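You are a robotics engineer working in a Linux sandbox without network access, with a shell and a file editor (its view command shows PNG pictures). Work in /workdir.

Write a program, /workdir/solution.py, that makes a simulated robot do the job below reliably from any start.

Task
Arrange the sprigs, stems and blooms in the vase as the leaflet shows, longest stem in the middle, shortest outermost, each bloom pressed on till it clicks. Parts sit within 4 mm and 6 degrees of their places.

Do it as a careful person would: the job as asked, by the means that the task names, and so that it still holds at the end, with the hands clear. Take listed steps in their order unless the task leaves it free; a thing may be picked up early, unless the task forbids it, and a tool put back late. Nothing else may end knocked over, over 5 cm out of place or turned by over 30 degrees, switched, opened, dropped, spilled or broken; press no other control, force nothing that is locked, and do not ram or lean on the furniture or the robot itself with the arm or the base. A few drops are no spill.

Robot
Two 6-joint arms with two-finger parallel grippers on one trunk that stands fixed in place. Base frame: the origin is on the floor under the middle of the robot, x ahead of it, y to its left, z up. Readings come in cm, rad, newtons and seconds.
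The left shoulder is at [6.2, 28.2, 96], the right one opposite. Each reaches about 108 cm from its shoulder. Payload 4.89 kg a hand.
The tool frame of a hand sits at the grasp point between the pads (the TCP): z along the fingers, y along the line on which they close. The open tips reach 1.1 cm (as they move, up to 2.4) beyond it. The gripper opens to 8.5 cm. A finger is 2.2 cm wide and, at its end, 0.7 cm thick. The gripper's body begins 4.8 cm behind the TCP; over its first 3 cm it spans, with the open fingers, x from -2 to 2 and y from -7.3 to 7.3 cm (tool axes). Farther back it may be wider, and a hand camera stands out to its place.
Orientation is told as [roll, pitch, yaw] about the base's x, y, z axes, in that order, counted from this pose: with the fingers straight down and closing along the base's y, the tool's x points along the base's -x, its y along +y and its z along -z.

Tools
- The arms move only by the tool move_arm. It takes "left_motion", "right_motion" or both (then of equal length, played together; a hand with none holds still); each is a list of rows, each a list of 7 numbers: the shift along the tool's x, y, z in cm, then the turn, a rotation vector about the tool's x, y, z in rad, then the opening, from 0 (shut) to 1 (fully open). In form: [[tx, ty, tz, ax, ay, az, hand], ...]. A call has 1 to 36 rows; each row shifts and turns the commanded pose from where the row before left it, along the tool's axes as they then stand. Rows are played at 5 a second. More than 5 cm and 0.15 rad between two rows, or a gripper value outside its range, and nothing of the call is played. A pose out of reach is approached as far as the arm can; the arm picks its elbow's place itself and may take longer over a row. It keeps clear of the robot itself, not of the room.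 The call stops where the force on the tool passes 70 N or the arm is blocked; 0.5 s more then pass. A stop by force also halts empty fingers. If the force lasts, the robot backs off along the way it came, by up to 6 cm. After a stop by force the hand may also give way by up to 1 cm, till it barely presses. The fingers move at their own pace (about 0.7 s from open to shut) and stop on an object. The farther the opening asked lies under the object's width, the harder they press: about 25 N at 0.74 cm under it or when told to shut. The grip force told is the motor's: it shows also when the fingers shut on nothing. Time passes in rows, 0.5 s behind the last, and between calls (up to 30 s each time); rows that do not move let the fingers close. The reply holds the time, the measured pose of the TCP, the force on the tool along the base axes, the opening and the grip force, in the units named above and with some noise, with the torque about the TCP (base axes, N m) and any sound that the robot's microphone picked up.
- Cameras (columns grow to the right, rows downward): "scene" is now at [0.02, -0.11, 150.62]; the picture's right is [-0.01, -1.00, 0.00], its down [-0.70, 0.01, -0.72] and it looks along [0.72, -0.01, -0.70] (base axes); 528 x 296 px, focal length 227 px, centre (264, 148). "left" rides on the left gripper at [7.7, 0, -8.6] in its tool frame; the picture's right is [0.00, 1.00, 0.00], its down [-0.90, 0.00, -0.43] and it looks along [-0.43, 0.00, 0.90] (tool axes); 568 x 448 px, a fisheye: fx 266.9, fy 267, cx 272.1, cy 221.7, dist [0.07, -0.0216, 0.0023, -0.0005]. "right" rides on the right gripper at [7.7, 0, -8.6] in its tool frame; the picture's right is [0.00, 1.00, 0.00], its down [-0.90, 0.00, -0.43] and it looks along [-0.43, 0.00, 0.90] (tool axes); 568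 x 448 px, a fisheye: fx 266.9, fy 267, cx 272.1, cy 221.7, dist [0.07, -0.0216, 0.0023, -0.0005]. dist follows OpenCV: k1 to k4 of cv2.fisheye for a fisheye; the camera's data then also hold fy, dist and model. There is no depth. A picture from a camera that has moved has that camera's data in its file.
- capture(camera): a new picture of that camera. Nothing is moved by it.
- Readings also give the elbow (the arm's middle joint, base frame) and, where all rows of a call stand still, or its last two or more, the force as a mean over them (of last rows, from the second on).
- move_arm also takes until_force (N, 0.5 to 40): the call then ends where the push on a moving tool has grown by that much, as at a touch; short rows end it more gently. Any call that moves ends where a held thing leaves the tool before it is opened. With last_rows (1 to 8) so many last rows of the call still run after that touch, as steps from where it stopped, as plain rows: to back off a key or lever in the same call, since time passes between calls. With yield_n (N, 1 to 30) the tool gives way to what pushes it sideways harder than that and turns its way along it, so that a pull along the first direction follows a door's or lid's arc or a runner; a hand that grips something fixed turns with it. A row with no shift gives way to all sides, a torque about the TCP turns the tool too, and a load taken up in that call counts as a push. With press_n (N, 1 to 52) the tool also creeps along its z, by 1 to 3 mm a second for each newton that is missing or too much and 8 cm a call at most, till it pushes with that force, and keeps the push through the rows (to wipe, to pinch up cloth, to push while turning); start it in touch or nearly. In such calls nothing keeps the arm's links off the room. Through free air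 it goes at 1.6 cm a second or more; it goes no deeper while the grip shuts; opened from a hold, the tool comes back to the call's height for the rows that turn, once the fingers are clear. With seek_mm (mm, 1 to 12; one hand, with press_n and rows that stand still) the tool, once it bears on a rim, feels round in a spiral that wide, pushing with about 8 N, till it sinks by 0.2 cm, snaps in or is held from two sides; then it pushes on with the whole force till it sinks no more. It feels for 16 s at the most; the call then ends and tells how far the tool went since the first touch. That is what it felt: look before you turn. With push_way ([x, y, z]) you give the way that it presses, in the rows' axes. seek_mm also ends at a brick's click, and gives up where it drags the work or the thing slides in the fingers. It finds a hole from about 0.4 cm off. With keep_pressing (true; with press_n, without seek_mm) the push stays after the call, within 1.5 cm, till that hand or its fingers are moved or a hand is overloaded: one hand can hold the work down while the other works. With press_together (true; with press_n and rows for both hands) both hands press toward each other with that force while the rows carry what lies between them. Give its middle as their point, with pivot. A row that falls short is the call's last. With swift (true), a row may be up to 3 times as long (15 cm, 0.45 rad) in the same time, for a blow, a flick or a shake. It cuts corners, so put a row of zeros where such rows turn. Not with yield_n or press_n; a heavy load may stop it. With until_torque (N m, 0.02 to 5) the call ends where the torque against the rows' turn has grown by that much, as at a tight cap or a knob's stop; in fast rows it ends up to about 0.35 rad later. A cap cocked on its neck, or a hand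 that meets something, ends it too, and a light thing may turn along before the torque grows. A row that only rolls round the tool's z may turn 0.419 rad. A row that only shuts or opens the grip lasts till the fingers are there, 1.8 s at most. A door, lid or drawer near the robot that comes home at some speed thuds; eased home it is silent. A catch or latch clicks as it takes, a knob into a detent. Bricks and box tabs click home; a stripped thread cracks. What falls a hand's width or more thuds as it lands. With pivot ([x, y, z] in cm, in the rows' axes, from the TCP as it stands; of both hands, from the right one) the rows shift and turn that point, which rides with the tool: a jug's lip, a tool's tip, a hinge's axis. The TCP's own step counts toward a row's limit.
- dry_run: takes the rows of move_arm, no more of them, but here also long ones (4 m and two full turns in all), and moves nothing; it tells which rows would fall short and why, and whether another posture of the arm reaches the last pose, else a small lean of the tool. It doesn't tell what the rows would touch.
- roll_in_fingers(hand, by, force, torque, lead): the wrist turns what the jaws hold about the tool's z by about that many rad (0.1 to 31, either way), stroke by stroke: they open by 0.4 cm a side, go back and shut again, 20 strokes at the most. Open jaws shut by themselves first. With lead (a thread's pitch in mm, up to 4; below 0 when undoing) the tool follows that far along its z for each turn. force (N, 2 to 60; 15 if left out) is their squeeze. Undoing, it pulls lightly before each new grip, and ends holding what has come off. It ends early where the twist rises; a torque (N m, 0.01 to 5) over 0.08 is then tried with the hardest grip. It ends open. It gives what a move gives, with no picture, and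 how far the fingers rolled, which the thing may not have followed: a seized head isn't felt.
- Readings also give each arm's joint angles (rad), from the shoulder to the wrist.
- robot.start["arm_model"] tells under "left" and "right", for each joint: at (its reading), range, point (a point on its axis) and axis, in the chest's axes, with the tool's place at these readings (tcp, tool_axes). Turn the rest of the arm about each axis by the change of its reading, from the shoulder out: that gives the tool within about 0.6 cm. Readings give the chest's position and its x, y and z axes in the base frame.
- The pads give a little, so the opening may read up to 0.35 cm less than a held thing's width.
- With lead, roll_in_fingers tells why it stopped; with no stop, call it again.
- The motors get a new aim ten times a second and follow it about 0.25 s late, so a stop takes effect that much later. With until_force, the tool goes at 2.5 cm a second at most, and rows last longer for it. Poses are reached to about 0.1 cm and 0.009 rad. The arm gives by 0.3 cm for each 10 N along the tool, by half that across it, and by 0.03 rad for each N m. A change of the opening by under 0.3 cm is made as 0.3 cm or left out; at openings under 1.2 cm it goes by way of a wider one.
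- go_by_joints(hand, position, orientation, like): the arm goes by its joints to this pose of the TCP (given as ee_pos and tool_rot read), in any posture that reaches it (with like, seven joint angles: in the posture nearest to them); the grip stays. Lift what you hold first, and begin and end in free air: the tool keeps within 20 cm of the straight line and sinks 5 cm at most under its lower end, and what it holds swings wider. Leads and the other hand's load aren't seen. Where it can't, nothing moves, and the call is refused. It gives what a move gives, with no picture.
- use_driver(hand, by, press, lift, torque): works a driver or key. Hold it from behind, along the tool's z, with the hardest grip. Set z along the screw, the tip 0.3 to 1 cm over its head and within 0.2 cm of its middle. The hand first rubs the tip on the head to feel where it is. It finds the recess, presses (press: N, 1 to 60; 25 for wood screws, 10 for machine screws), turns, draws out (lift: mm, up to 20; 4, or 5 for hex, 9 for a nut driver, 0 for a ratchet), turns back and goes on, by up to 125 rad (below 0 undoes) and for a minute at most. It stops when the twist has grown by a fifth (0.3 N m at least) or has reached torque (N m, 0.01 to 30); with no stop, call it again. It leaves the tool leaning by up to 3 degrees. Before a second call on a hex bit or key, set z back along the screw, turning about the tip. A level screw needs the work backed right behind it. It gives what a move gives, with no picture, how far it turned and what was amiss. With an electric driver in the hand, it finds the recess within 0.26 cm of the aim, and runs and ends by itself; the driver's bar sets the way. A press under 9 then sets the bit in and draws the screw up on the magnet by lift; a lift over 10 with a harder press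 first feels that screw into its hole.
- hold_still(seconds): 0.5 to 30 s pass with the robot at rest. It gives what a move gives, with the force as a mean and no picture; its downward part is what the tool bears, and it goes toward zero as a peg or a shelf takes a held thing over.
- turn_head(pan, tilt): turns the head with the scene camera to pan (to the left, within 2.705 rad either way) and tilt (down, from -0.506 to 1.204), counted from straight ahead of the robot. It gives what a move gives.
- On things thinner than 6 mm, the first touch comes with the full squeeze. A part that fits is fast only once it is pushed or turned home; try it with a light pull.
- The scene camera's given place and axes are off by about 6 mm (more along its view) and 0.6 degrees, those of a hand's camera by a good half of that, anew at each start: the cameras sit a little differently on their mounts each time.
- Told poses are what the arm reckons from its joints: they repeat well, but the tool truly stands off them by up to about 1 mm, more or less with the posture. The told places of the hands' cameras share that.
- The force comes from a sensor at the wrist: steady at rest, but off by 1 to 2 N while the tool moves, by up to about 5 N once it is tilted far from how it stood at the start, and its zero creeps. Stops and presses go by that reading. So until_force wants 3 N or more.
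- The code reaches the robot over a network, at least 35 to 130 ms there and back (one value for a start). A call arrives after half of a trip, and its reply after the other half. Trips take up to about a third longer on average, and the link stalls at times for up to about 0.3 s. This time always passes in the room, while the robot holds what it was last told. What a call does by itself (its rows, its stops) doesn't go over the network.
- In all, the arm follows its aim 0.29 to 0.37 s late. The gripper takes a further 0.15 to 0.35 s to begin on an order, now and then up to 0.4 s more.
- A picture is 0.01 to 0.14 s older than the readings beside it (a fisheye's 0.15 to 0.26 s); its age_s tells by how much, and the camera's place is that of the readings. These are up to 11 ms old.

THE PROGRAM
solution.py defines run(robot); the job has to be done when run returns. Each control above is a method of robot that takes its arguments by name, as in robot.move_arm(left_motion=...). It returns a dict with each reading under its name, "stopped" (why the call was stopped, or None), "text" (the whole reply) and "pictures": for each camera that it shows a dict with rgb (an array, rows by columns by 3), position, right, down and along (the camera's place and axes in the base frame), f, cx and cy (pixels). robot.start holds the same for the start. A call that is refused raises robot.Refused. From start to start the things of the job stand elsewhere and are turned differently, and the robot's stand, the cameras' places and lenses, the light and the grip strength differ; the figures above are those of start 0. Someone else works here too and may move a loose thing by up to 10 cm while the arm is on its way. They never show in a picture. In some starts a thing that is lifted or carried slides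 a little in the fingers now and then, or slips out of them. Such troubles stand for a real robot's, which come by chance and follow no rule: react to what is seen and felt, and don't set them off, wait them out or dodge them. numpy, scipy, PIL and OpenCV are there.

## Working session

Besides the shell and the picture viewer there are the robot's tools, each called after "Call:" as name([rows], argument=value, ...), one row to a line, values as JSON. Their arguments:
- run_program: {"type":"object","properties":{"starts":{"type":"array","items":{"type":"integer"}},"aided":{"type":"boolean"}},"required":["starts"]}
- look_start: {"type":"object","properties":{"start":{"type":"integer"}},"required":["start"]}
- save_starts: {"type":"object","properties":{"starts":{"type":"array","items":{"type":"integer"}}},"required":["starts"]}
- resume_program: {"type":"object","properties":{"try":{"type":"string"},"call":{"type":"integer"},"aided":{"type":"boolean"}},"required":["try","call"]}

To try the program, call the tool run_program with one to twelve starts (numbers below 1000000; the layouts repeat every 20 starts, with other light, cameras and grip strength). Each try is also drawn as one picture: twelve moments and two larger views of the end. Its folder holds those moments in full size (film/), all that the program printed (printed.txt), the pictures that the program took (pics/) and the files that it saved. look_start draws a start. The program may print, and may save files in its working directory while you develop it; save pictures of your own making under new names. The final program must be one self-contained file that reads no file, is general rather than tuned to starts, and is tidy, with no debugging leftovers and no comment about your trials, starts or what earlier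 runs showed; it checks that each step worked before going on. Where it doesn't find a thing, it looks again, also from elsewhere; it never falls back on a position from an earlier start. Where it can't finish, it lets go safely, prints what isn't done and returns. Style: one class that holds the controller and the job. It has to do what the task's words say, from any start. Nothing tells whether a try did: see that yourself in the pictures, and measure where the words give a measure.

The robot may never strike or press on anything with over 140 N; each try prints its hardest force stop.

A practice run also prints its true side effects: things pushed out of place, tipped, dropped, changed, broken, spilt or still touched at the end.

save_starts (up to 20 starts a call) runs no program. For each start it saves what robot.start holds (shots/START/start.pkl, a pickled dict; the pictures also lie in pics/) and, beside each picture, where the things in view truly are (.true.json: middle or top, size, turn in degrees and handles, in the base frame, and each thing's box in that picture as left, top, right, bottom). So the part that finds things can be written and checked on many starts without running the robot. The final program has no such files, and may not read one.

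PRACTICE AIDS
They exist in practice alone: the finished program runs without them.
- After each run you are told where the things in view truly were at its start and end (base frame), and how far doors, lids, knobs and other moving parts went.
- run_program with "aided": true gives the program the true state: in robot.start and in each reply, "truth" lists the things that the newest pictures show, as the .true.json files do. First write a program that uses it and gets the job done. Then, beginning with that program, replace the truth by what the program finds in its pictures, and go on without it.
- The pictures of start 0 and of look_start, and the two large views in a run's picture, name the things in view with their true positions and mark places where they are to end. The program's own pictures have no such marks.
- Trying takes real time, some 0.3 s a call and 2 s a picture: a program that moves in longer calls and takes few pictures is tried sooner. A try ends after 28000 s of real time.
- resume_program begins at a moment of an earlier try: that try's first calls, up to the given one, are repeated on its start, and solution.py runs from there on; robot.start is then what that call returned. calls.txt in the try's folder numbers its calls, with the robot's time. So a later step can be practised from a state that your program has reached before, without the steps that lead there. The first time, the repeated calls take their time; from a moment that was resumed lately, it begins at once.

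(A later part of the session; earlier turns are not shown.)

```bash
cd /workdir && cat src/00_head.py src/10_init.py src/20_arms.py
```

```text
"""Arranges sprigs, stems and blooms in the vase as the leaflet shows.

Lengths are in cm and angles in rad. A pose is a 4 x 4 matrix in the base frame.
A part is a line: its foot, and the axis that points up once it stands in the vase.
"""
from types import SimpleNamespace

import cv2
import numpy as np
from scipy import ndimage
from scipy.optimize import least_squares
from scipy.spatial import cKDTree
from scipy.spatial.transform import Rotation

HANDS = ("left", "right")
OTHER = {"left": "right", "right": "left"}
AHEAD, LEFT, UP = np.eye(3)

# The arm (right one; the left is its mirror image) and the gripper.
SHOULDER = np.array([6.0, -42.0, 96.0])
UPPER_ARM, FOREARM, WRIST_SIDE, WRIST_AHEAD, TOOL = 42.5, 39.2, 13.4, 10.0, 24.2
JOINT_LOW = np.array([-1.2, -1.0, 0.22, -0.9, 0.4, -3.0])
JOINT_HIGH = np.array([1.4, 1.85, 2.6, 4.5, 2.74, 3.0])
PARKED = np.array([-0.1, -0.1, 1.75, 1.85, 1.57, -0.1])
FULL_GAP = 8.5
MARGIN = 1.8
ROW_SHIFT, ROW_TURN = 4.7, 0.143
JAW_PLAY, IDLE_GAP = 1.4, 1.9
APPROACH, LIFT, HOVER = 5.5, 5.0, 1.5
HAND_OVER_COST = 2.0
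TOUCH_FORCE, PRESS_FORCE, PUSH_FORCE = 3.3, 19.0, 33.0

# The kit.
USUAL_TABLE, TALLEST, LYING = 75.0, 12.0, 6.0
VASE_HALF = np.array([10.0, 3.8, 3.25])
HOLES = np.array([[x, 1.8, 0] for x in (-8, -4, 0, 4, 8)] + [[x, -2.2, 0] for x in (-6, 0, 6)])
HOLE_DEPTH, SOCKET = 4.0, 0.8
LEAN = 0.06  # how far a stem can lean in its hole
STROKES = {"sprig": 2.6, "stem": 3.4, "bloom": SOCKET}  # how far the hand brings a part in
BOARD_TOP = 0.9
ROD_RADIUS, PIN = 0.25, 0.9
STALK = 6.4
LENGTHS = {"sprig": 10.9, "bloom": 3.8, "short": 11.3, "medium": 14.3, "long": 17.3}
CUP = np.array([[1.25, 1.68, 1.82, 2.1, 2.45, 2.9, 3.25, 3.6, 3.75],  # a bloom's heights and radii
                [0.7, 1.88, 2.1, 2.28, 2.33, 2.26, 2.05, 1.63, 1.2]]).T
CUP_MIDDLE, NECK_RADIUS = 2.55, 0.425
COLOURS = {  # hue and its tolerance in degrees, least saturation
    "green": (130, 50, 0.22), "red": (0, 10, 0.5), "orange": (18, 12, 0.52),
    "yellow": (42, 18, 0.52), "pink": (-20, 20, 0.3), "purple": (-93, 20, 0.3)}
LEAFLET = [  # the leaflet's steps in their order: kind, name and hole
    ("sprig", "sprig", 6), ("sprig", "sprig", 5), ("sprig", "sprig", 7),
    ("stem", "short", 0), ("stem", "short", 4), ("bloom", "pink", 0), ("bloom", "red", 4),
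    ("stem", "medium", 1), ("stem", "medium", 3), ("bloom", "yellow", 1), ("bloom", "purple", 3),
    ("stem", "long", 2), ("bloom", "orange", 2)]
WORKPLACE = np.array([[54.0, -56.0], [122.0, 68.0]])


def unit(v):
    return v / np.maximum(np.linalg.norm(v, axis=-1, keepdims=True), 1e-12)


def pose(rotation=np.eye(3), position=np.zeros(3)):
    rotation, position = np.asarray(rotation), np.asarray(position)
    result = np.zeros(np.broadcast_shapes(rotation.shape[:-2], position.shape[:-1]) + (4, 4))
    result[..., :3, :3], result[..., :3, 3], result[..., 3, 3] = rotation, position, 1
    return result


def carry(frame, points):
    """Points given in a frame (or in each of several), seen from outside it."""
    moved = np.atleast_2d(points) @ np.swapaxes(frame[..., :3, :3], -1, -2) + frame[..., None, :3, 3]
    return moved[..., 0, :] if np.ndim(points) == 1 else moved


def shifted(frame, by):
    return pose(frame[..., :3, :3], frame[..., :3, 3] + by)


def turn(vector):
    return Rotation.from_rotvec(vector).as_matrix()


def swing(start, end):
    """The least rotation that takes one direction into another."""
    normal = np.cross(start, end)
    return turn(unit(normal) * np.arctan2(np.linalg.norm(normal), start @ end))


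def angle(a, b):
    return np.arccos(np.clip(np.sum(a * b, axis=-1), -1, 1))


def line_frame(foot, axis):
    """A pose with its origin at the foot and its z along the axis."""
    side = unit(np.cross(UP if abs(axis[2]) < 0.9 else AHEAD, axis))
    return pose(np.c_[side, np.cross(axis, side), axis], foot)


def combinations(*values):
    return [grid.ravel() for grid in np.meshgrid(*values, indexing="ij")]


def distances(a, b):
    squares = (a * a).sum(-1)[..., :, None] + (b * b).sum(-1)[..., None, :] - 2 * a @ np.swapaxes(b, -1, -2)
    return np.sqrt(np.maximum(squares, 0))


class FlowerArranger:
    """The controller of both arms, their cameras, and the job."""

    def __init__(self, robot):
        self.robot = robot
        self.state = robot.start
        self.random = np.random.default_rng(0)
        self.opening = {hand: min(self.gap(hand) / FULL_GAP, 1.0) for hand in HANDS}
        self.held = dict.fromkeys(HANDS)
        self.lens = {hand: robot.start["pictures"][hand] for hand in HANDS}
        self.mount = {hand: np.linalg.inv(self.tool(hand)) @ self.told_frame(self.lens[hand]) for hand in HANDS}
        self.lens_fix = {hand: np.eye(4) for hand in HANDS}
        self.table = USUAL_TABLE
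        self.unexplored = TALLEST
        self.leaflet = self.leaflet_box(pose(position=[90, 5, self.table]), 60)
        self.vase = None
        self.boards = {}
        self.clicked = False
        self.parts = [SimpleNamespace(kind=kind, name=name, hole=hole, length=LENGTHS.get(name, LENGTHS["bloom"]),
                                      frame=None, in_hand=None, last_seen=None, placed=False)
                      for kind, name, hole in LEAFLET]

    # ---------------------------------------------------------------- the things' shapes

    @staticmethod
    def part_balls(part, frame):
        """Balls that cover a part."""
        if part.kind == "bloom":
            around = np.arange(10) * np.pi / 5
            balls = [(1.45 * np.cos(a), 1.45 * np.sin(a), 2.65, 1.02) for a in around]
            balls += [(0, 0, 0.4, 0.45), (0, 0, 1.1, 0.55), (0, 0, 2.5, 1.3)]
        elif part.kind == "sprig":
            balls = [(0, 0, height, 0.3) for height in np.arange(0.25, STALK, 0.5)]
            balls += [(0, 0, 7.2, 0.9), (0, 0, 8.6, 1.9), (0, 0, 9.8, 1.3)]
        else:
            balls = [(0, 0, height, 0.32) for height in np.linspace(0.25, part.length - 0.25, int(part.length / 0.6))]
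        balls = np.array(balls, float)
        return np.c_[carry(frame, balls[:, :3]), balls[:, 3]]

    def stem_of(self, bloom):
        return next(part for part in self.parts if part.kind == "stem" and part.hole == bloom.hole)

    def mouth_of(self, part):
        """A part's frame as it is about to go into its hole or onto its stem."""
        height = self.stem_of(part).length - HOLE_DEPTH if part.kind == "bloom" else 0
        return self.vase @ pose(position=HOLES[part.hole] + height * UP)

    def place_of(self, part):
        return shifted(self.mouth_of(part), -(SOCKET if part.kind == "bloom" else HOLE_DEPTH) * UP)

    def over_table(self, points):
        """How far points lie inside the stretch of the table that the boards mark out."""
        blooms, stems = (self.boards[name][0][0][:3, 3] for name in ("blooms", "stems"))
        x, y = points[..., 0], points[..., 1]
        return np.min([x - blooms[0] + 11, y - blooms[1] + 13, stems[1] + 13 - y], axis=0)

    @staticmethod
    def leaflet_box(foot, half_width=21.0):
        """A box that covers the leaflet, which leans back from the middle of its foot along that pose's x."""
        half = np.array([9.0, half_width, 14.3])
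        return foot @ pose(turn(0.35 * LEFT)) @ pose(position=half * [1, 0, 1]), half

    def boxes(self):
        """The leaflet, the boards with their rails, and the vase as boxes: poses and half sizes."""
        boxes = [self.leaflet] + [box for board in self.boards.values() for box in board]
        if self.vase is not None:
            boxes.append((shifted(self.vase, -VASE_HALF[2] * UP), VASE_HALF))
        return boxes

    # ---------------------------------------------------------------- the arms' geometry

    @staticmethod
    def forward(hand, joints):
        """For rows of joint angles: the tool's poses, and balls (x, y, z, radius) that cover the links."""
        q = np.atleast_2d(joints).T[..., None]
        out = np.cos(q[0]) * AHEAD + np.sin(q[0]) * LEFT
        side = np.cross(UP, out)

        def leaning(by):
            return np.sin(by) * out + np.cos(by) * UP

        elbow = SHOULDER + UPPER_ARM * leaning(q[1])
        wrist = elbow + FOREARM * leaning(q[1] + q[2])
        pitch = q[1] + q[2] - q[3]
        link = leaning(pitch + np.pi / 2)
        knee = wrist + WRIST_SIDE * side
        z = np.cos(q[4]) * side - np.sin(q[4]) * leaning(pitch)
        x = -np.cos(q[5]) * link - np.sin(q[5]) * np.cross(z, link)
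        tool = pose(np.stack([x, np.cross(z, x), z], -1), knee + WRIST_AHEAD * link + TOOL * z)
        balls = [(elbow + (wrist - elbow) * t, 6.5 - 1.5 * t) for t in np.linspace(0, 1, 9)]
        balls += [(elbow + 13.8 * side, 8.0), (wrist + 6 * side, 4.8), (knee, 5.0),
                  (knee - 3.5 * link, 4.8), (knee + 5 * link, 4.6)]
        links = np.stack([np.c_[centre, np.full(len(centre), radius)] for centre, radius in balls], 1)
        if hand == "left":
            mirror = np.array([1.0, -1.0, 1.0, 1.0])
            return tool * mirror * mirror[:, None], links * mirror
        return tool, links

    @staticmethod
    def inverse(hand, tools):
        """The joint angles for each pose of the tool, NaN where it is out of reach."""
        tools = np.reshape(tools, (-1, 4, 4))
        if hand == "left":
            mirror = np.array([1.0, -1.0, 1.0, 1.0])
            tools = tools * mirror * mirror[:, None]
        x, z = tools[:, :3, 0], tools[:, :3, 2]
        centre = tools[:, :3, 3] - TOOL * z - SHOULDER
        with np.errstate(invalid="ignore"):
            base = np.arctan2(centre[:, 1], centre[:, 0]) - np.arcsin(WRIST_SIDE / np.hypot(*centre[:, :2].T))
            out = np.c_[np.cos(base), np.sin(base), 0 * base]
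            pitch = np.arctan2(-(z * out).sum(1), -z[:, 2])
            link = np.cos(pitch)[:, None] * out - np.sin(pitch)[:, None] * UP
            wrist = centre - WRIST_AHEAD * link
            far, high = (wrist * out).sum(1), wrist[:, 2]
            elbow = np.arccos((far ** 2 + high ** 2 - UPPER_ARM ** 2 - FOREARM ** 2) / (2 * UPPER_ARM * FOREARM))
            lift = np.arctan2(far, high) - np.arctan2(FOREARM * np.sin(elbow), UPPER_ARM + FOREARM * np.cos(elbow))
            roll = np.arctan2((x * np.cross(link, z)).sum(1), -(x * link).sum(1))
            joints = np.c_[base, lift, elbow, lift + elbow - pitch, angle(z, np.cross(UP, out)), roll]
            joints[~np.all((joints > JOINT_LOW) & (joints < JOINT_HIGH), axis=1)] = np.nan
        return joints

    @staticmethod
    def strain(joints):
        """How far postures are from an easy one."""
        return np.abs(joints - PARKED) @ [0, 0, 0.1, 0.3, 0.3, 0.15]

    @staticmethod
    def tip_reach(gap):
        """How far the finger tips lie beyond the TCP."""
        return np.sqrt(5.72 ** 2 - (gap / 2 - 0.55) ** 2) - 3.32

    def hand_balls(self, gap):
        """Balls in the tool's frame that cover the gripper and, as the last four, its camera."""
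        tip, pad = self.tip_reach(gap), gap / 2
        finger = [(0.75, pad + 0.37, tip - 0.35, 0.38), (0.25, pad + 0.37, tip - 0.35, 0.38)]
        finger += [(0.45, pad + 0.68, tip - back, 0.7) for back in (1.3, 2.3, 3.3)]
        finger += [(0.5, pad + 0.9, tip - 4.6, 1.0), (0.5, pad + 2.3, tip - 5.1, 1.05),
                   (0.7, pad / 2 + 4.2, tip / 2 - 6.3, 1.25), (0.7, 5.7, -7.6, 1.35),
                   (0.8, pad / 2 + 1.2, tip / 2 - 5.7, 1.15), (0.0, 2.0, -7.2, 2.4)]
        balls = {(sx * x, sy * y, z, radius) for x, y, z, radius in finger for sx in (-1, 1) for sy in (-1, 1)}
        body = [(0, 0, z, radius) for z, radius in ((-11.2, 4.1), (-15, 4.2), (-19.5, 4.6), (-24.2, 5), (-27.7, 4.8))]
        body += [(-4.3, y, z, 1.8) for y in (-0.9, 0.9) for z in (-9.5, -11.5)] + [(5, 0, -11.8, 1.8)]
        camera = [(x, y, z, 2.0) for x, z in ((7.4, -10.4), (9.2, -9.5)) for y in (-1, 1)]
        return np.array(sorted(balls) + body + camera)

    def arm_balls(self, hand, joints, gap=None, load=True):
        """For rows of joint angles: all balls of the arm, the hand and, if asked, what it holds."""
        tools, links = self.forward(hand, joints)
        local = self.hand_balls(self.gap(hand) if gap is None else gap)
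        if load and self.held[hand]:
            local = np.vstack([self.part_balls(self.held[hand], self.held[hand].in_hand), local])
        radii = np.broadcast_to(local[:, 3:], (len(tools), len(local), 1))
        return np.concatenate([links, np.concatenate([carry(tools, local[:, :3]), radii], -1)], 1)

    # ---------------------------------------------------------------- clearances

    @staticmethod
    def between(balls, others):
        """The least distance between two sets of balls, for each row of sets."""
        if not others.shape[-2]:
            return np.full(len(balls), np.inf)
        balls, others = balls.astype(np.float32), others.astype(np.float32)
        others = np.broadcast_to(others, (len(balls),) + others.shape[-2:])
        least = []
        for first in range(0, len(balls), 64):
            a, b = balls[first:first + 64], others[first:first + 64]
            origin = a[:, -1:, :3]
            gaps = distances(a[..., :3] - origin, b[..., :3] - origin) - a[..., 3, None] - b[:, None, :, 3]
            least.append(gaps.min((1, 2)))
        return np.concatenate(least) if least else np.zeros(0)

    @staticmethod
    def from_box(balls, frame, half):
        beyond = np.abs(carry(np.linalg.inv(frame), balls[..., :3])) - half
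        return np.linalg.norm(np.maximum(beyond, 0), axis=-1) + np.minimum(beyond.max(-1), 0) - balls[..., 3]

    def from_fixtures(self, balls):
        """The distance from the boxes, and from the table or the unexplored space over it."""
        gaps = balls[..., 2] - self.table - self.unexplored - balls[..., 3]
        for frame, half in self.boxes():
            gaps = np.minimum(gaps, self.from_box(balls, frame, half))
        return gaps.min(-1)

    def standing_balls(self, without=()):
        """The balls of all parts whose places are known and that no hand holds."""
        balls = [self.part_balls(part, part.frame) for part in self.parts
                 if part.frame is not None and not any(part is skipped for skipped in without)]
        return np.vstack(balls + [np.zeros((0, 4))])

    def from_things(self, balls, without=()):
        return np.minimum(self.from_fixtures(balls), self.between(balls, self.standing_balls(without)))

    def room(self, postures):
        """The clearance of both arms (rows of 2 x 6 angles) from the things and from each other."""
        balls = []
        for index, hand in enumerate(HANDS):
            still = not np.ptp(postures[:, index], axis=0).any()
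            balls.append(self.arm_balls(hand, postures[:1 if still else None, index]))
        gaps = [np.minimum(self.from_things(arm), (arm[:, -40:, 0] - 20).min(1)) for arm in balls]
        for index, hand in enumerate(HANDS):
            if self.held[hand]:
                gaps[index] = np.minimum(gaps[index], MARGIN + self.over_table(balls[index][:, 20]))
        gaps.append(self.between(*sorted(balls, key=len, reverse=True)) - 0.5)
        return np.stack(np.broadcast_arrays(*gaps), 1)

    # ---------------------------------------------------------------- moving

    def tool(self, hand):
        rotation = Rotation.from_euler("xyz", self.state[hand + "_tool_rot"]).as_matrix()
        return pose(rotation * [-1, 1, -1], self.state[hand + "_ee_pos"])

    def joints(self, hand):
        return np.delete(self.state[hand + "_joint angles"], 2)

    def gap(self, hand):
        return self.state[hand + "_finger_gap"]

    def rows(self, hand, tools):
        """Rows that lead from the present pose through the given ones."""
        path = np.concatenate([[self.tool(hand)], tools])
        steps = np.linalg.inv(path[:-1]) @ path[1:]
        turns = Rotation.from_matrix(steps[:, :3, :3]).as_rotvec()
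        return np.c_[steps[:, :3, 3], turns, np.full(len(steps), self.opening[hand])].tolist()

    def play(self, motions, rest=0, **options):
        """Plays rows for one or both hands. Tells whether they ran without a stop."""
        motions = {hand: rows + [[0.0] * 6 + [self.opening[hand]]] * rest for hand, rows in motions.items()}
        for first in range(0, max(map(len, motions.values())), 36):
            self.state = self.robot.move_arm(
                **{hand + "_motion": rows[first:first + 36] for hand, rows in motions.items()}, **options)
            heard = [line for line in self.state["text"].splitlines() if line.startswith("heard")]
            self.clicked |= any("snap" in line or "click" in line for line in heard)
            if self.state["stopped"]:
                return False
        return True

    def straight(self, hand, goal, step=ROW_SHIFT):
        """Evenly spaced poses on the straight way from the tool to a goal."""
        start = self.tool(hand)
        shift = goal[:3, 3] - start[:3, 3]
        twist = Rotation.from_matrix(goal[:3, :3] @ start[:3, :3].T).as_rotvec()
        count = int(max(np.linalg.norm(shift) / step, np.linalg.norm(twist) / ROW_TURN)) + 1
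        share = np.arange(1, count + 1)[:, None] / count
        return pose(turn(share * twist) @ start[:3, :3], start[:3, 3] + share * shift)

    def slide(self, hand, goal, step=ROW_SHIFT, rest=0, **options):
        return self.play({hand: self.rows(hand, self.straight(hand, goal, step))}, rest, **options)

    def settle(self, hand, goal):
        """Brings the tool to a near goal as exactly as the arm can. Tells whether it got there."""
        for _ in range(4):
            if not self.slide(hand, goal, 0.7, rest=1):
                return False
            off = np.linalg.norm((self.tool(hand) - goal)[:2, 3])
            if off < 0.05:
                break
        return off < 0.3

    def set_gap(self, hand, gap):
        opening = float(np.clip(gap / FULL_GAP, 0, 1))
        if opening != self.opening[hand]:
            self.opening[hand] = opening
            self.play({hand: []}, rest=1)

    def spaced(self, start, end, fineness=1):
        """Postures on the line between two, as far apart as a row may go."""
        share = np.linspace(0, 1, 25)
        line = start + share[:, None, None] * (end - start)
        cost = np.abs(np.diff(line, axis=0)).max((1, 2)) / 0.2
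        for index, hand in enumerate(HANDS):
            tools = self.forward(hand, line[:, index])[0]
            steps = np.linalg.inv(tools[:-1]) @ tools[1:]
            cost = np.maximum(cost, np.linalg.norm(steps[:, :3, 3], axis=1) / ROW_SHIFT)
            cost = np.maximum(cost, Rotation.from_matrix(steps[:, :3, :3]).magnitude() / ROW_TURN)
        total = np.r_[0, np.cumsum(cost + 1e-9)]
        marks = np.linspace(0, total[-1], int(total[-1] * fineness) + 2)[1:]
        return start + np.interp(marks, total, share)[:, None, None] * (end - start)

    def route(self, start, goal):
        """Corner postures of a free way for both arms, or None. An arm that is at its goal stays there."""
        ends = np.array([start, goal])
        end_room = self.room(ends)
        moving = np.abs(goal - start).max(1) > 1e-6

        def free_part(a, b):
            line = self.spaced(a, b, 3)
            away = np.abs(line[:, None] - ends).max(3)
            away = np.concatenate([away, away.max(2, keepdims=True)], 2)
            needed = np.minimum(MARGIN, (end_room - 0.15 + 4 * away).min(1))
            fine = np.all(self.room(line) >= needed, axis=1)
            return line if fine.all() else line[:fine.argmin()]

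        def free(a, b):
            line = free_part(a, b)
            return len(line) > 0 and np.allclose(line[-1], b)

        if free(start, goal):
            return [goal]
        trees = [[[end]] + [[end, step] for step in self.retreats(end, moving) if free(end, step)] for end in ends]
        joined = sorted(((a, b) for a in trees[0] for b in trees[1]),
                        key=lambda pair: np.abs(np.diff(pair[0] + pair[1][::-1], axis=0)).max((1, 2)).sum())
        way = next((a + b[::-1] for a, b in joined if free(a[-1], b[-1])), None)
        for attempt in range(400):
            if way:
                break
            mix = self.random.dirichlet([0.6, 0.6, 0.6], 2)
            aim = mix[:, :1] * start + mix[:, 1:2] * goal + mix[:, 2:] * PARKED + self.random.normal(0, 0.25, (2, 6))
            aim = np.where(moving[:, None], np.clip(aim, JOINT_LOW + 0.1, JOINT_HIGH - 0.1), start)
            grown = {}
            for side in (attempt % 2, 1 - attempt % 2):
                branch = min(trees[side], key=lambda way: np.abs(way[-1] - aim).sum())
                line = free_part(branch[-1], aim)
                if len(line) < 2:
                    break
                grown[side] = branch + [line[-1]]
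                trees[side].append(grown[side])
                if len(grown) == 2 and np.allclose(line[-1], aim):
                    way = grown[0] + grown[1][-2::-1]
                aim = line[-1]
        if not way:
            return None
        corners, at = [], 0
        while at < len(way) - 1:
            at = next(later for later in range(len(way) - 1, at, -1) if later == at + 1 or free(way[at], way[later]))
            corners.append(way[at])
        return corners

    def retreats(self, posture, moving):
        """Postures with the moving hands drawn back or raised."""
        options = []
        for back, rise in ((0, 7), (6, 0), (5, 9), (12, 3), (9, 17), (20, 10)):
            option = posture.copy()
            for index in np.flatnonzero(moving):
                tool = self.backed(self.forward(HANDS[index], posture[index])[0][0], back)
                tries = self.inverse(HANDS[index], shifted(tool, rise * UP - np.outer((0, 3, 6, 10), AHEAD)))
                option[index] = next((joints for joints in tries if np.isfinite(joints[0])), option[index])
            if np.any(option != posture):
                options.append(option)
        return options

    def travel(self, goals, rest=1):
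        """Brings one or both hands to joint angles by a free way. Tells whether they got there."""
        start = np.array([self.joints(hand) for hand in HANDS])
        goal = np.array([goals.get(hand, start[index]) for index, hand in enumerate(HANDS)])
        corners = self.route(start, goal)
        if corners is None:
            return False
        legs = [self.spaced(a, b) for a, b in zip([start] + corners, corners)]
        line = np.concatenate([np.concatenate([leg, leg[-1:]]) for leg in legs])[:-1]
        tools = {hand: self.forward(hand, line[:, index])[0] for index, hand in enumerate(HANDS) if hand in goals}
        if not self.play({hand: self.rows(hand, way) for hand, way in tools.items()}, rest):
            return False
        return all(np.linalg.norm(self.tool(hand)[:3, 3] - way[-1, :3, 3]) < 1 for hand, way in tools.items())

    def park(self, hand):
        """Takes a hand out of the way."""
        return np.abs(self.joints(hand) - PARKED).max() < 0.45 or self.travel({hand: PARKED})

    def bring(self, hand, joints):
        """Brings one hand to joint angles with the other one out of the way."""
        self.park(OTHER[hand])
        return self.travel({hand: joints}, rest=2)
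```

```bash
cd /workdir && cat src/30_cam.py src/40_vase.py src/45_boards.py
```

```text
    # ---------------------------------------------------------------- cameras

    @staticmethod
    def told_frame(picture):
        axes = Rotation.from_matrix(np.c_[picture["right"], picture["down"], picture["along"]])
        return pose(axes.as_matrix(), picture["position"])

    @staticmethod
    def lens_pixels(lens, local):
        """Where points given in a fisheye camera's frame appear in its picture."""
        off_axis = np.hypot(local[..., 0], local[..., 1]) + 1e-9
        theta = np.minimum(np.arctan2(off_axis, local[..., 2]), 1.5)
        scale = theta * np.polyval([*lens["dist"][::-1], 1], theta ** 2) / off_axis
        return local[..., :2] * scale[..., None] * [lens["f"], lens["fy"]] + [lens["cx"], lens["cy"]]

    def pixels(self, view, points):
        return self.lens_pixels(view.lens, (points - view.frame[:3, 3]) @ view.frame[:3, :3])

    @staticmethod
    def rays(view, pixels):
        lens = view.lens
        flat = (pixels - np.array([lens["cx"], lens["cy"]])) / [lens["f"], lens["fy"]]
        radius = theta = np.linalg.norm(flat, axis=-1, keepdims=True)
        for _ in range(6):
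            theta = radius / np.polyval([*lens["dist"][::-1], 1], theta ** 2)
        return np.concatenate([unit(flat) * np.sin(theta), np.cos(theta)], -1) @ view.frame[:3, :3].T

    def sample(self, view, image, points):
        """The values of an image of this view at a two-dimensional array of points."""
        at = self.pixels(view, points).astype(np.float32)
        return cv2.remap(image, at[..., 0], at[..., 1], cv2.INTER_LINEAR)

    def take(self, hand):
        """A new picture of a hand's camera, with neutral things made grey."""
        picture = self.robot.capture(camera=hand)["pictures"][hand]
        return self.make_view(hand, picture)

    def make_view(self, hand, picture):
        rgb = picture["rgb"].astype(np.float32)
        brightest = rgb.max(-1)
        neutral = rgb[(brightest > 60) & (brightest < 245) & (rgb.min(-1) > 0.72 * brightest)]
        if len(neutral):
            rgb /= np.median(neutral / neutral.mean(-1, keepdims=True), axis=0)
        told = self.told_frame(picture)
        return SimpleNamespace(
            hand=hand, lens=picture, rgb=rgb, told=told, frame=told @ self.lens_fix[hand],
            green=rgb @ np.float32([-0.6, 1, -0.4]), labels=self.label(rgb), outside={},
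            robot=np.vstack([self.arm_balls(side, self.joints(side), load=False)[0, :-4 if side == hand else None]
                             for side in HANDS]))

    @staticmethod
    def label(rgb):
        """Each pixel's index in COLOURS, or -1."""
        hue, saturation, value = np.moveaxis(cv2.cvtColor(cv2.GaussianBlur(rgb, (0, 0), 0.8), cv2.COLOR_RGB2HSV), -1, 0)
        hues, tolerances, saturations = np.float32(list(COLOURS.values())).T
        off = np.abs((hue[..., None] - hues + 180) % 360 - 180)
        nearest = off.argmin(-1)
        fits = (off.min(-1) < tolerances[nearest]) & (saturation > saturations[nearest]) & (saturation * value > 9)
        return np.where(fits, nearest, -1).astype(np.int8)

    def boxed_off(self, eyes, points):
        """For each eye and each point: whether a board or the vase lies between them."""
        hidden = np.zeros(eyes.shape[:-1] + points.shape[:-1], bool)
        for frame, half in self.boxes()[1:]:
            start = carry(np.linalg.inv(frame), eyes)[..., None, :]
            way = carry(np.linalg.inv(frame), points) - start + 1e-9
            near, far = np.sort([(side * (half - 0.15) - start) / way for side in (-1, 1)], axis=0)
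            hidden = hidden | (near.max(-1).clip(0) < far.min(-1).clip(max=1))
        return hidden

    @staticmethod
    def blocked(eyes, points, balls):
        """For each eye and each point: whether one of the balls lies between them."""
        sight = points - eyes[..., None, :]
        far = np.linalg.norm(sight, axis=-1)[..., None]
        centres = balls[..., :3] - eyes[..., None, :]
        along = (sight / far) @ np.swapaxes(centres, -1, -2)
        reach = (centres ** 2).sum(-1) - balls[..., 3] ** 2
        return np.any((along > 0) & (along < far) & (along ** 2 > reach[..., None, :]), -1)

    @staticmethod
    def in_picture(lens, at, border=6):
        height, width = lens["rgb"].shape[:2]
        inside = np.all((at > border) & (at < [width - border, height - border]), -1)
        return inside & (np.linalg.norm(at - [lens["cx"], lens["cy"]], axis=-1) < 1.1 * lens["f"] - border)

    def open_to(self, view, points):
        """Which points lie in the picture and are hidden neither by the robot nor by a box."""
        eye, seen = view.frame[:3, 3], self.in_picture(view.lens, self.pixels(view, points))
        seen[seen] = ~self.blocked(eye, points[seen], view.robot) & ~self.boxed_off(eye, points[seen])
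        return seen

    def viewpoints(self, hand, points, elevations, ranges, without):
        """Free postures from which a hand's camera faces the points, the camera's places, and the share in sight."""
        azimuth, elevation, far, aside, roll = combinations(
            np.radians(np.arange(0, 360, 15)), np.radians(elevations), ranges, (0.05, 0.4),
            np.radians([-120, -90, -60, -30, 0, 30, 60, 90, 120, 180]))
        sight = -np.c_[np.cos(elevation) * np.cos(azimuth), np.cos(elevation) * np.sin(azimuth), np.sin(elevation)]
        right = np.c_[np.sin(azimuth), -np.cos(azimuth), 0 * azimuth]
        axes = np.stack([right, np.cross(sight, right), sight], -1)
        axes = axes @ turn(np.outer(roll, UP)) @ turn(np.outer(-aside, AHEAD))
        cameras = pose(axes, points.mean(0) - far[:, None] * sight)
        joints = self.inverse(hand, cameras @ np.linalg.inv(self.mount[hand] @ self.lens_fix[hand]))
        keep = np.all((joints > JOINT_LOW + 0.12) & (joints < JOINT_HIGH - 0.12), axis=1)
        joints, cameras = joints[keep], cameras[keep]
        own, eyes, other = self.arm_balls(hand, joints), cameras[:, :3, 3], OTHER[hand]
        lens = self.lens[hand]
        seen = self.in_picture(lens, self.lens_pixels(lens, carry(np.linalg.inv(cameras), points)), 25)
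        seen &= ~self.blocked(eyes, points, own[:, :-4] + [0, 0, 0, 0.15])
        seen &= ~self.blocked(eyes, points, self.arm_balls(other, self.joints(other), load=False)[0])
        seen &= ~self.blocked(eyes, points, self.standing_balls(without))
        seen &= ~self.boxed_off(eyes, points)
        keep = seen.mean(1) >= 0.5
        keep[keep] = np.minimum(self.from_things(own[keep]),
                                self.between(own[keep], self.arm_balls(other, self.joints(other))[0]) - 0.5) > MARGIN + 0.4
        return joints[keep], eyes[keep], seen[keep].mean(1)

    def look(self, hand, points, count, elevations, ranges, axis=None, without=(), apart=0.9, beside=()):
        """Pictures of the points from several sides, or sides of an axis, other than those of the views beside."""
        joints, eyes, seen = self.viewpoints(hand, points, elevations, ranges, without)
        middle = points.mean(0)
        cost = 6 * (1 - seen) + 0.05 * np.linalg.norm(eyes - middle, axis=1) + self.strain(joints)
        cost += self.random.uniform(0, 0.3, len(cost))
        flatten = np.eye(3)
        if axis is not None:
            cost += 2 * (unit(eyes - middle) @ axis) ** 2
            flatten -= np.outer(axis, axis)
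        sights, views = unit((eyes - middle) @ flatten), []
        for _ in range(count + 4):
            if len(views) == count or not np.isfinite(cost).any():
                break
            total = cost + 0.5 * np.abs(joints - self.joints(hand)).max(1)
            for view in [*beside, *views]:
                sine = np.linalg.norm(np.cross(sights, unit((view.frame[:3, 3] - middle) @ flatten)), axis=1)
                total += 6 * np.maximum(apart - np.arcsin(sine.clip(0, 1)), 0)
            best = total.argmin()
            if self.travel({hand: joints[best]}, rest=2):
                views.append(self.take(hand))
                cost += np.maximum(1 - np.abs(joints[:, 5] - joints[best, 5]), 0) * (count > 3)
            cost[np.abs(joints - joints[best]).max(1) < 0.3] = np.inf
        return views

    # ---------------------------------------------------------------- finding the vase

    def ring_match(self, view, middle, half, cell):
        """How well each spot of a level square looks like a ringed hole, and the spots' offsets."""
        size = int(0.88 / cell)
        radius = np.hypot(*np.meshgrid(*[np.arange(-size, size + 1) * cell] * 2))
        ring = 1 - 0.8 * np.clip((0.31 - radius) / cell + 0.5, 0, 1)
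        ring -= 0.6 * np.clip((0.07 - np.abs(radius - 0.58)) / cell + 0.5, 0, 1)
        blur = 0.0028 * np.linalg.norm(middle - view.frame[:3, 3]) / cell
        ring = cv2.GaussianBlur(ring.astype(np.float32), (0, 0), blur, borderType=cv2.BORDER_REPLICATE)
        offsets = np.arange(-int(half / cell) - size, int(half / cell) + size + 1) * cell
        x, y = np.meshgrid(offsets, offsets, indexing="ij")
        patch = self.sample(view, view.rgb[..., 0], middle + np.stack([x, y, 0 * x], -1))
        mean = cv2.blur(patch, ring.shape)
        contrast = np.sqrt(np.maximum(cv2.blur(patch * patch, ring.shape) - mean * mean, 0)) / (mean + 20)
        match = cv2.matchTemplate(patch, ring, cv2.TM_CCOEFF_NORMED)
        return match * np.minimum(contrast[size:-size, size:-size] / 0.06, 1), offsets[size:-size]

    def spot_vase(self, view, middle, half, rises=(0.0,)):
        """The best fit of the hole pattern in a level square, or so far above it: its score and the top's pose."""
        match, offsets = self.ring_match(view, middle, half, 0.12)
        peaks = np.argwhere((match == ndimage.maximum_filter(match, 15)) & (match > 0.45))
        peaks = peaks[np.argsort(-match[tuple(peaks.T)])[:16]]
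        merit = ndimage.maximum_filter(match, 3).clip(0) ** 2
        turns = turn(np.outer(np.radians(np.arange(0, 360, 1.5)), UP))
        eye, best = view.frame[:3, 3], (0.0, None)
        for rise in rises if len(peaks) else ():
            scale = (eye[2] - middle[2]) / (eye[2] - middle[2] - rise)
            patterns = (HOLES @ np.swapaxes(turns, 1, 2))[..., :2] * scale / 0.12
            centres = peaks[:, None, None] - patterns
            cells = np.rint(centres[:, :, :, None] + patterns[:, None]).astype(int).clip(0, len(match) - 1)
            scores = merit[cells[..., 0], cells[..., 1]].sum(-1)
            at = np.unravel_index(scores.argmax(), scores.shape)
            if scores[at] > best[0]:
                seeming = middle + np.r_[offsets[0] + 0.12 * centres[at], 0]
                best = scores[at], pose(turns[at[1]], eye + (seeming - eye) / scale)
        return best

    def ring_pixels(self, view, vase, half=0.5):
        """The indices and the exact pixels of the open holes that a view shows."""
        indices, found = [], []
        places = carry(vase, HOLES)
        for index in np.flatnonzero(self.open_to(view, places)):
            match, offsets = self.ring_match(view, places[index], half, 0.04)
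            peak = np.array(np.unravel_index(match.argmax(), match.shape))
            if match.max() > 0.8 and 0 < peak.min() and peak.max() < len(match) - 1:
                lines = np.array([match[peak[0] - 1:peak[0] + 2, peak[1]], match[peak[0], peak[1] - 1:peak[1] + 2]])
                fine = (lines @ [0.5, 0, -0.5]) / (lines @ [1, -2, 1])
                indices.append(index)
                found.append(self.pixels(view, places[index] + np.r_[offsets[peak] + 0.04 * fine, 0]))
        return indices, np.reshape(found, (-1, 2))

    def calibrate(self, views):
        """Finds how the cameras truly sit on the hands, and the vase, from views of its holes."""
        sightings = []
        for view in views:
            score, vase = self.spot_vase(view, self.vase[:3, 3], 13, np.arange(-1.5, 1.6, 0.3))
            if score > 2.2:
                sightings.append((view, *self.ring_pixels(view, vase)))
        sightings = [sighting for sighting in sightings if len(sighting[1]) >= 4]
        if any(sum(view.hand == hand for view, _, _ in sightings) < 3 for hand in HANDS):
            return False

        def unpack(x):
            fixes = {hand: pose(turn(fix[3:]), fix[:3]) for hand, fix in zip(HANDS, x[4:16].reshape(2, 6))}
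            return self.vase @ pose(turn(x[3] * UP), x[:3]), fixes

        def misfit(x):
            vase, fixes = unpack(x)
            errors = []
            for view, indices, found in sightings:
                places = carry(vase, HOLES[indices]) + x[16:] * (0.5 if view.hand == "left" else -0.5)
                errors.append(self.lens_pixels(view.lens, carry(np.linalg.inv(view.told @ fixes[view.hand]), places)) - found)
            return np.concatenate(errors).ravel()

        spread = np.r_[[5.0] * 4, ([0.4] * 3 + [0.007] * 3) * 2, [0.05] * 3]
        x = least_squares(lambda x: np.r_[misfit(x), 0.3 * x / spread], np.zeros(19), loss="soft_l1").x
        if np.median(np.abs(misfit(x))) > 0.5:
            return False
        self.vase, self.lens_fix = unpack(x)
        self.table = self.vase[2, 3] - 2 * VASE_HALF[2]
        for view in views:
            view.frame = view.told @ self.lens_fix[view.hand]
        return True

    def find_vase(self):
        """Looks for the vase from above, and calibrates the cameras on it."""
        top = self.table + 2 * VASE_HALF[2]
        for hand, x, y in (("left", 78, 6), ("right", 74, -8), ("left", 76, 24), ("right", 76, -26), ("left", 90, 4)):
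            middle = np.array([x, y, top])
            for view in self.look(hand, middle[None], 1, (70, 85), (30,)):
                score, vase = self.spot_vase(view, middle, 24, np.arange(-8, 8, 0.4))
                if score < 4.2:
                    continue
                self.vase, self.table = vase, vase[2, 3] - 2 * VASE_HALF[2]
                views = []
                for side in (hand, OTHER[hand]):
                    self.park(OTHER[side])
                    views += self.look(side, carry(vase, HOLES), 4, (50, 65, 80), (19, 24), apart=0.7)
                if self.calibrate(views):
                    return views
                self.vase, self.table = None, top - 2 * VASE_HALF[2]
            self.park(hand)
        return None

    # ---------------------------------------------------------------- finding the boards and the leaflet

    def edge_map(self, views, height, cell):
        """The workplace from above at some height: bright against its surroundings above zero, dark below."""
        x, y = np.meshgrid(*[np.arange(*span, cell) for span in WORKPLACE.T], indexing="ij")
        points = np.stack([x, y, 0 * x + self.table + height], -1)
        total, count = 0, 0.5
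        for view in views:
            light = np.log(self.sample(view, view.rgb.mean(-1), points) + 15)
            seen = np.linalg.norm(points - view.frame[:3, 3], axis=-1) < 55
            seen &= self.sample(view, np.float32(view.labels >= 0), points) == 0
            seen[seen] = self.open_to(view, points[seen])
            around = [cv2.GaussianBlur(np.float32(image), (0, 0), 0.9 / cell) for image in (light * seen, seen)]
            total = total + seen * np.clip((light - around[0] / (around[1] + 1e-3)) / 0.12, -1, 1)
            count = count + seen
        return np.float32(total / count), points

    @staticmethod
    def fit_edges(edges, points, allowed, inside, degrees):
        """The pose of a bright shape on an edge map, or None; `inside` tells how deep in the shape points lie."""
        cell = points[1, 0, 0] - points[0, 0, 0]
        offsets = np.arange(-int(27 / cell), int(27 / cell) + 1) * cell
        grid = np.stack(np.meshgrid(offsets, offsets, [0.0], indexing="ij"), -1)[:, :, 0]
        best = (0.38, None)
        for rotation in turn(np.outer(np.radians(degrees), UP)):
            depth = inside(grid @ rotation)
            kernel = np.float32(depth * np.exp(-depth ** 2 / 0.4))
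            scores = allowed * cv2.filter2D(edges, -1, kernel / np.abs(kernel).sum(), borderType=cv2.BORDER_CONSTANT)
            if scores.max() > best[0]:
                best = scores.max(), pose(rotation, points[np.unravel_index(scores.argmax(), scores.shape)])
        log('   edges', round(best[0], 2), best[1] is not None and best[1][:3, 3])
        return best[1]

    def spot_boards(self, views):
        """Finds the stems' cradle left of the vase and the blooms' board right of it, if the views show them."""
        edges, points = self.edge_map(views, BOARD_TOP, 0.25)
        for name, side, half, rails in (
                ("stems", 1, (10, 12), [((x, 0, 0.8), (0.45, 11.5, 0.8)) for x in (-4, 4)]),
                ("blooms", -1, (11, 12), [((8, 0, 1.1), (1.5, 11.5, 1.1))])):
            top = self.fit_edges(edges, points, side * (points[..., 1] - self.vase[1, 3]) > 0,
                                 lambda at: (half - np.abs(at[..., :2])).min(-1), range(-45, 46))
            if top is not None:
                shapes = [((0, 0, -BOARD_TOP / 2), (*half, BOARD_TOP / 2))] + rails
                self.boards[name] = [(top @ pose(position=centre), np.array(size)) for centre, size in shapes]
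        return len(self.boards) == 2

    def spot_leaflet(self, views):
        """Finds the foot of the leaflet behind the vase, if the views show it."""
        edges, points = self.edge_map(views, 0.2, 0.4)
        for frame, half in self.boxes()[1:]:
            edges[self.from_box(np.insert(points, 3, 2.0, -1), frame, half) < 0] = 0
        foot = self.fit_edges(
            edges, points, (points[..., 0] > self.vase[0, 3]) & (np.abs(points[..., 1] - self.vase[1, 3]) < 25),
            lambda at: np.select([np.abs(at[..., 1]) < 21, np.abs(at[..., 1]) < 26], [at[..., 0], -at[..., 0]], 9),
            range(-30, 31))
        if foot is not None:
            self.leaflet = self.leaflet_box(foot)
        return foot is not None

    def follow_vase(self, views):
        """Finds the vase by its outline if it has been moved, also when it is full."""
        vase, self.vase = self.vase, None
        edges, points = self.edge_map(views, 2 * VASE_HALF[2], 0.25)
        yaw = np.degrees(np.arctan2(vase[1, 0], vase[0, 0]))
        top = self.fit_edges(edges, points, np.linalg.norm(points - vase[:3, 3], axis=-1) < 18,
                             lambda at: (VASE_HALF[:2] - np.abs(at[..., :2])).min(-1), yaw + np.arange(-60, 61))
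        self.vase = vase
        if top is not None and np.linalg.norm(carry(top, HOLES) - carry(vase, HOLES), axis=1).max() > 0.5:
            self.move_vase(top)

    def move_vase(self, top):
        """Takes note of a new pose of the vase, which all placed parts share."""
        for part in self.parts:
            if part.placed:
                part.frame = top @ np.linalg.inv(self.vase) @ part.frame
        self.vase = top

    def refine_vase(self, views, hole):
        """Corrects the vase's pose by its open holes. Tells whether the views show it where it is expected."""
        filled = {part.hole for part in self.parts if part.placed}
        sightings = [(view, index, pixel) for view in views
                     for index, pixel in zip(*self.ring_pixels(view, self.vase, 0.6)) if index not in filled]
        if len({id(view) for view, _, _ in sightings}) < 2 or all(index != hole for _, index, _ in sightings):
            return False

        def moved(x):
            return self.vase @ pose(turn(x[3] * UP), x[:3])

        def misfit(x):
            errors = [(self.pixels(view, carry(moved(x), HOLES[index])) - pixel) * (1 if index == hole else 0.4)
                      for view, index, pixel in sightings]
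            return np.r_[np.ravel(errors), 0.3 * x / [0.3, 0.3, 0.1, 0.02]]

        fit = least_squares(misfit, np.zeros(4), loss="soft_l1")
        log('   vase', fit.x, len(sightings), np.abs(fit.fun).max())
        self.move_vase(moved(fit.x))
        return True
```

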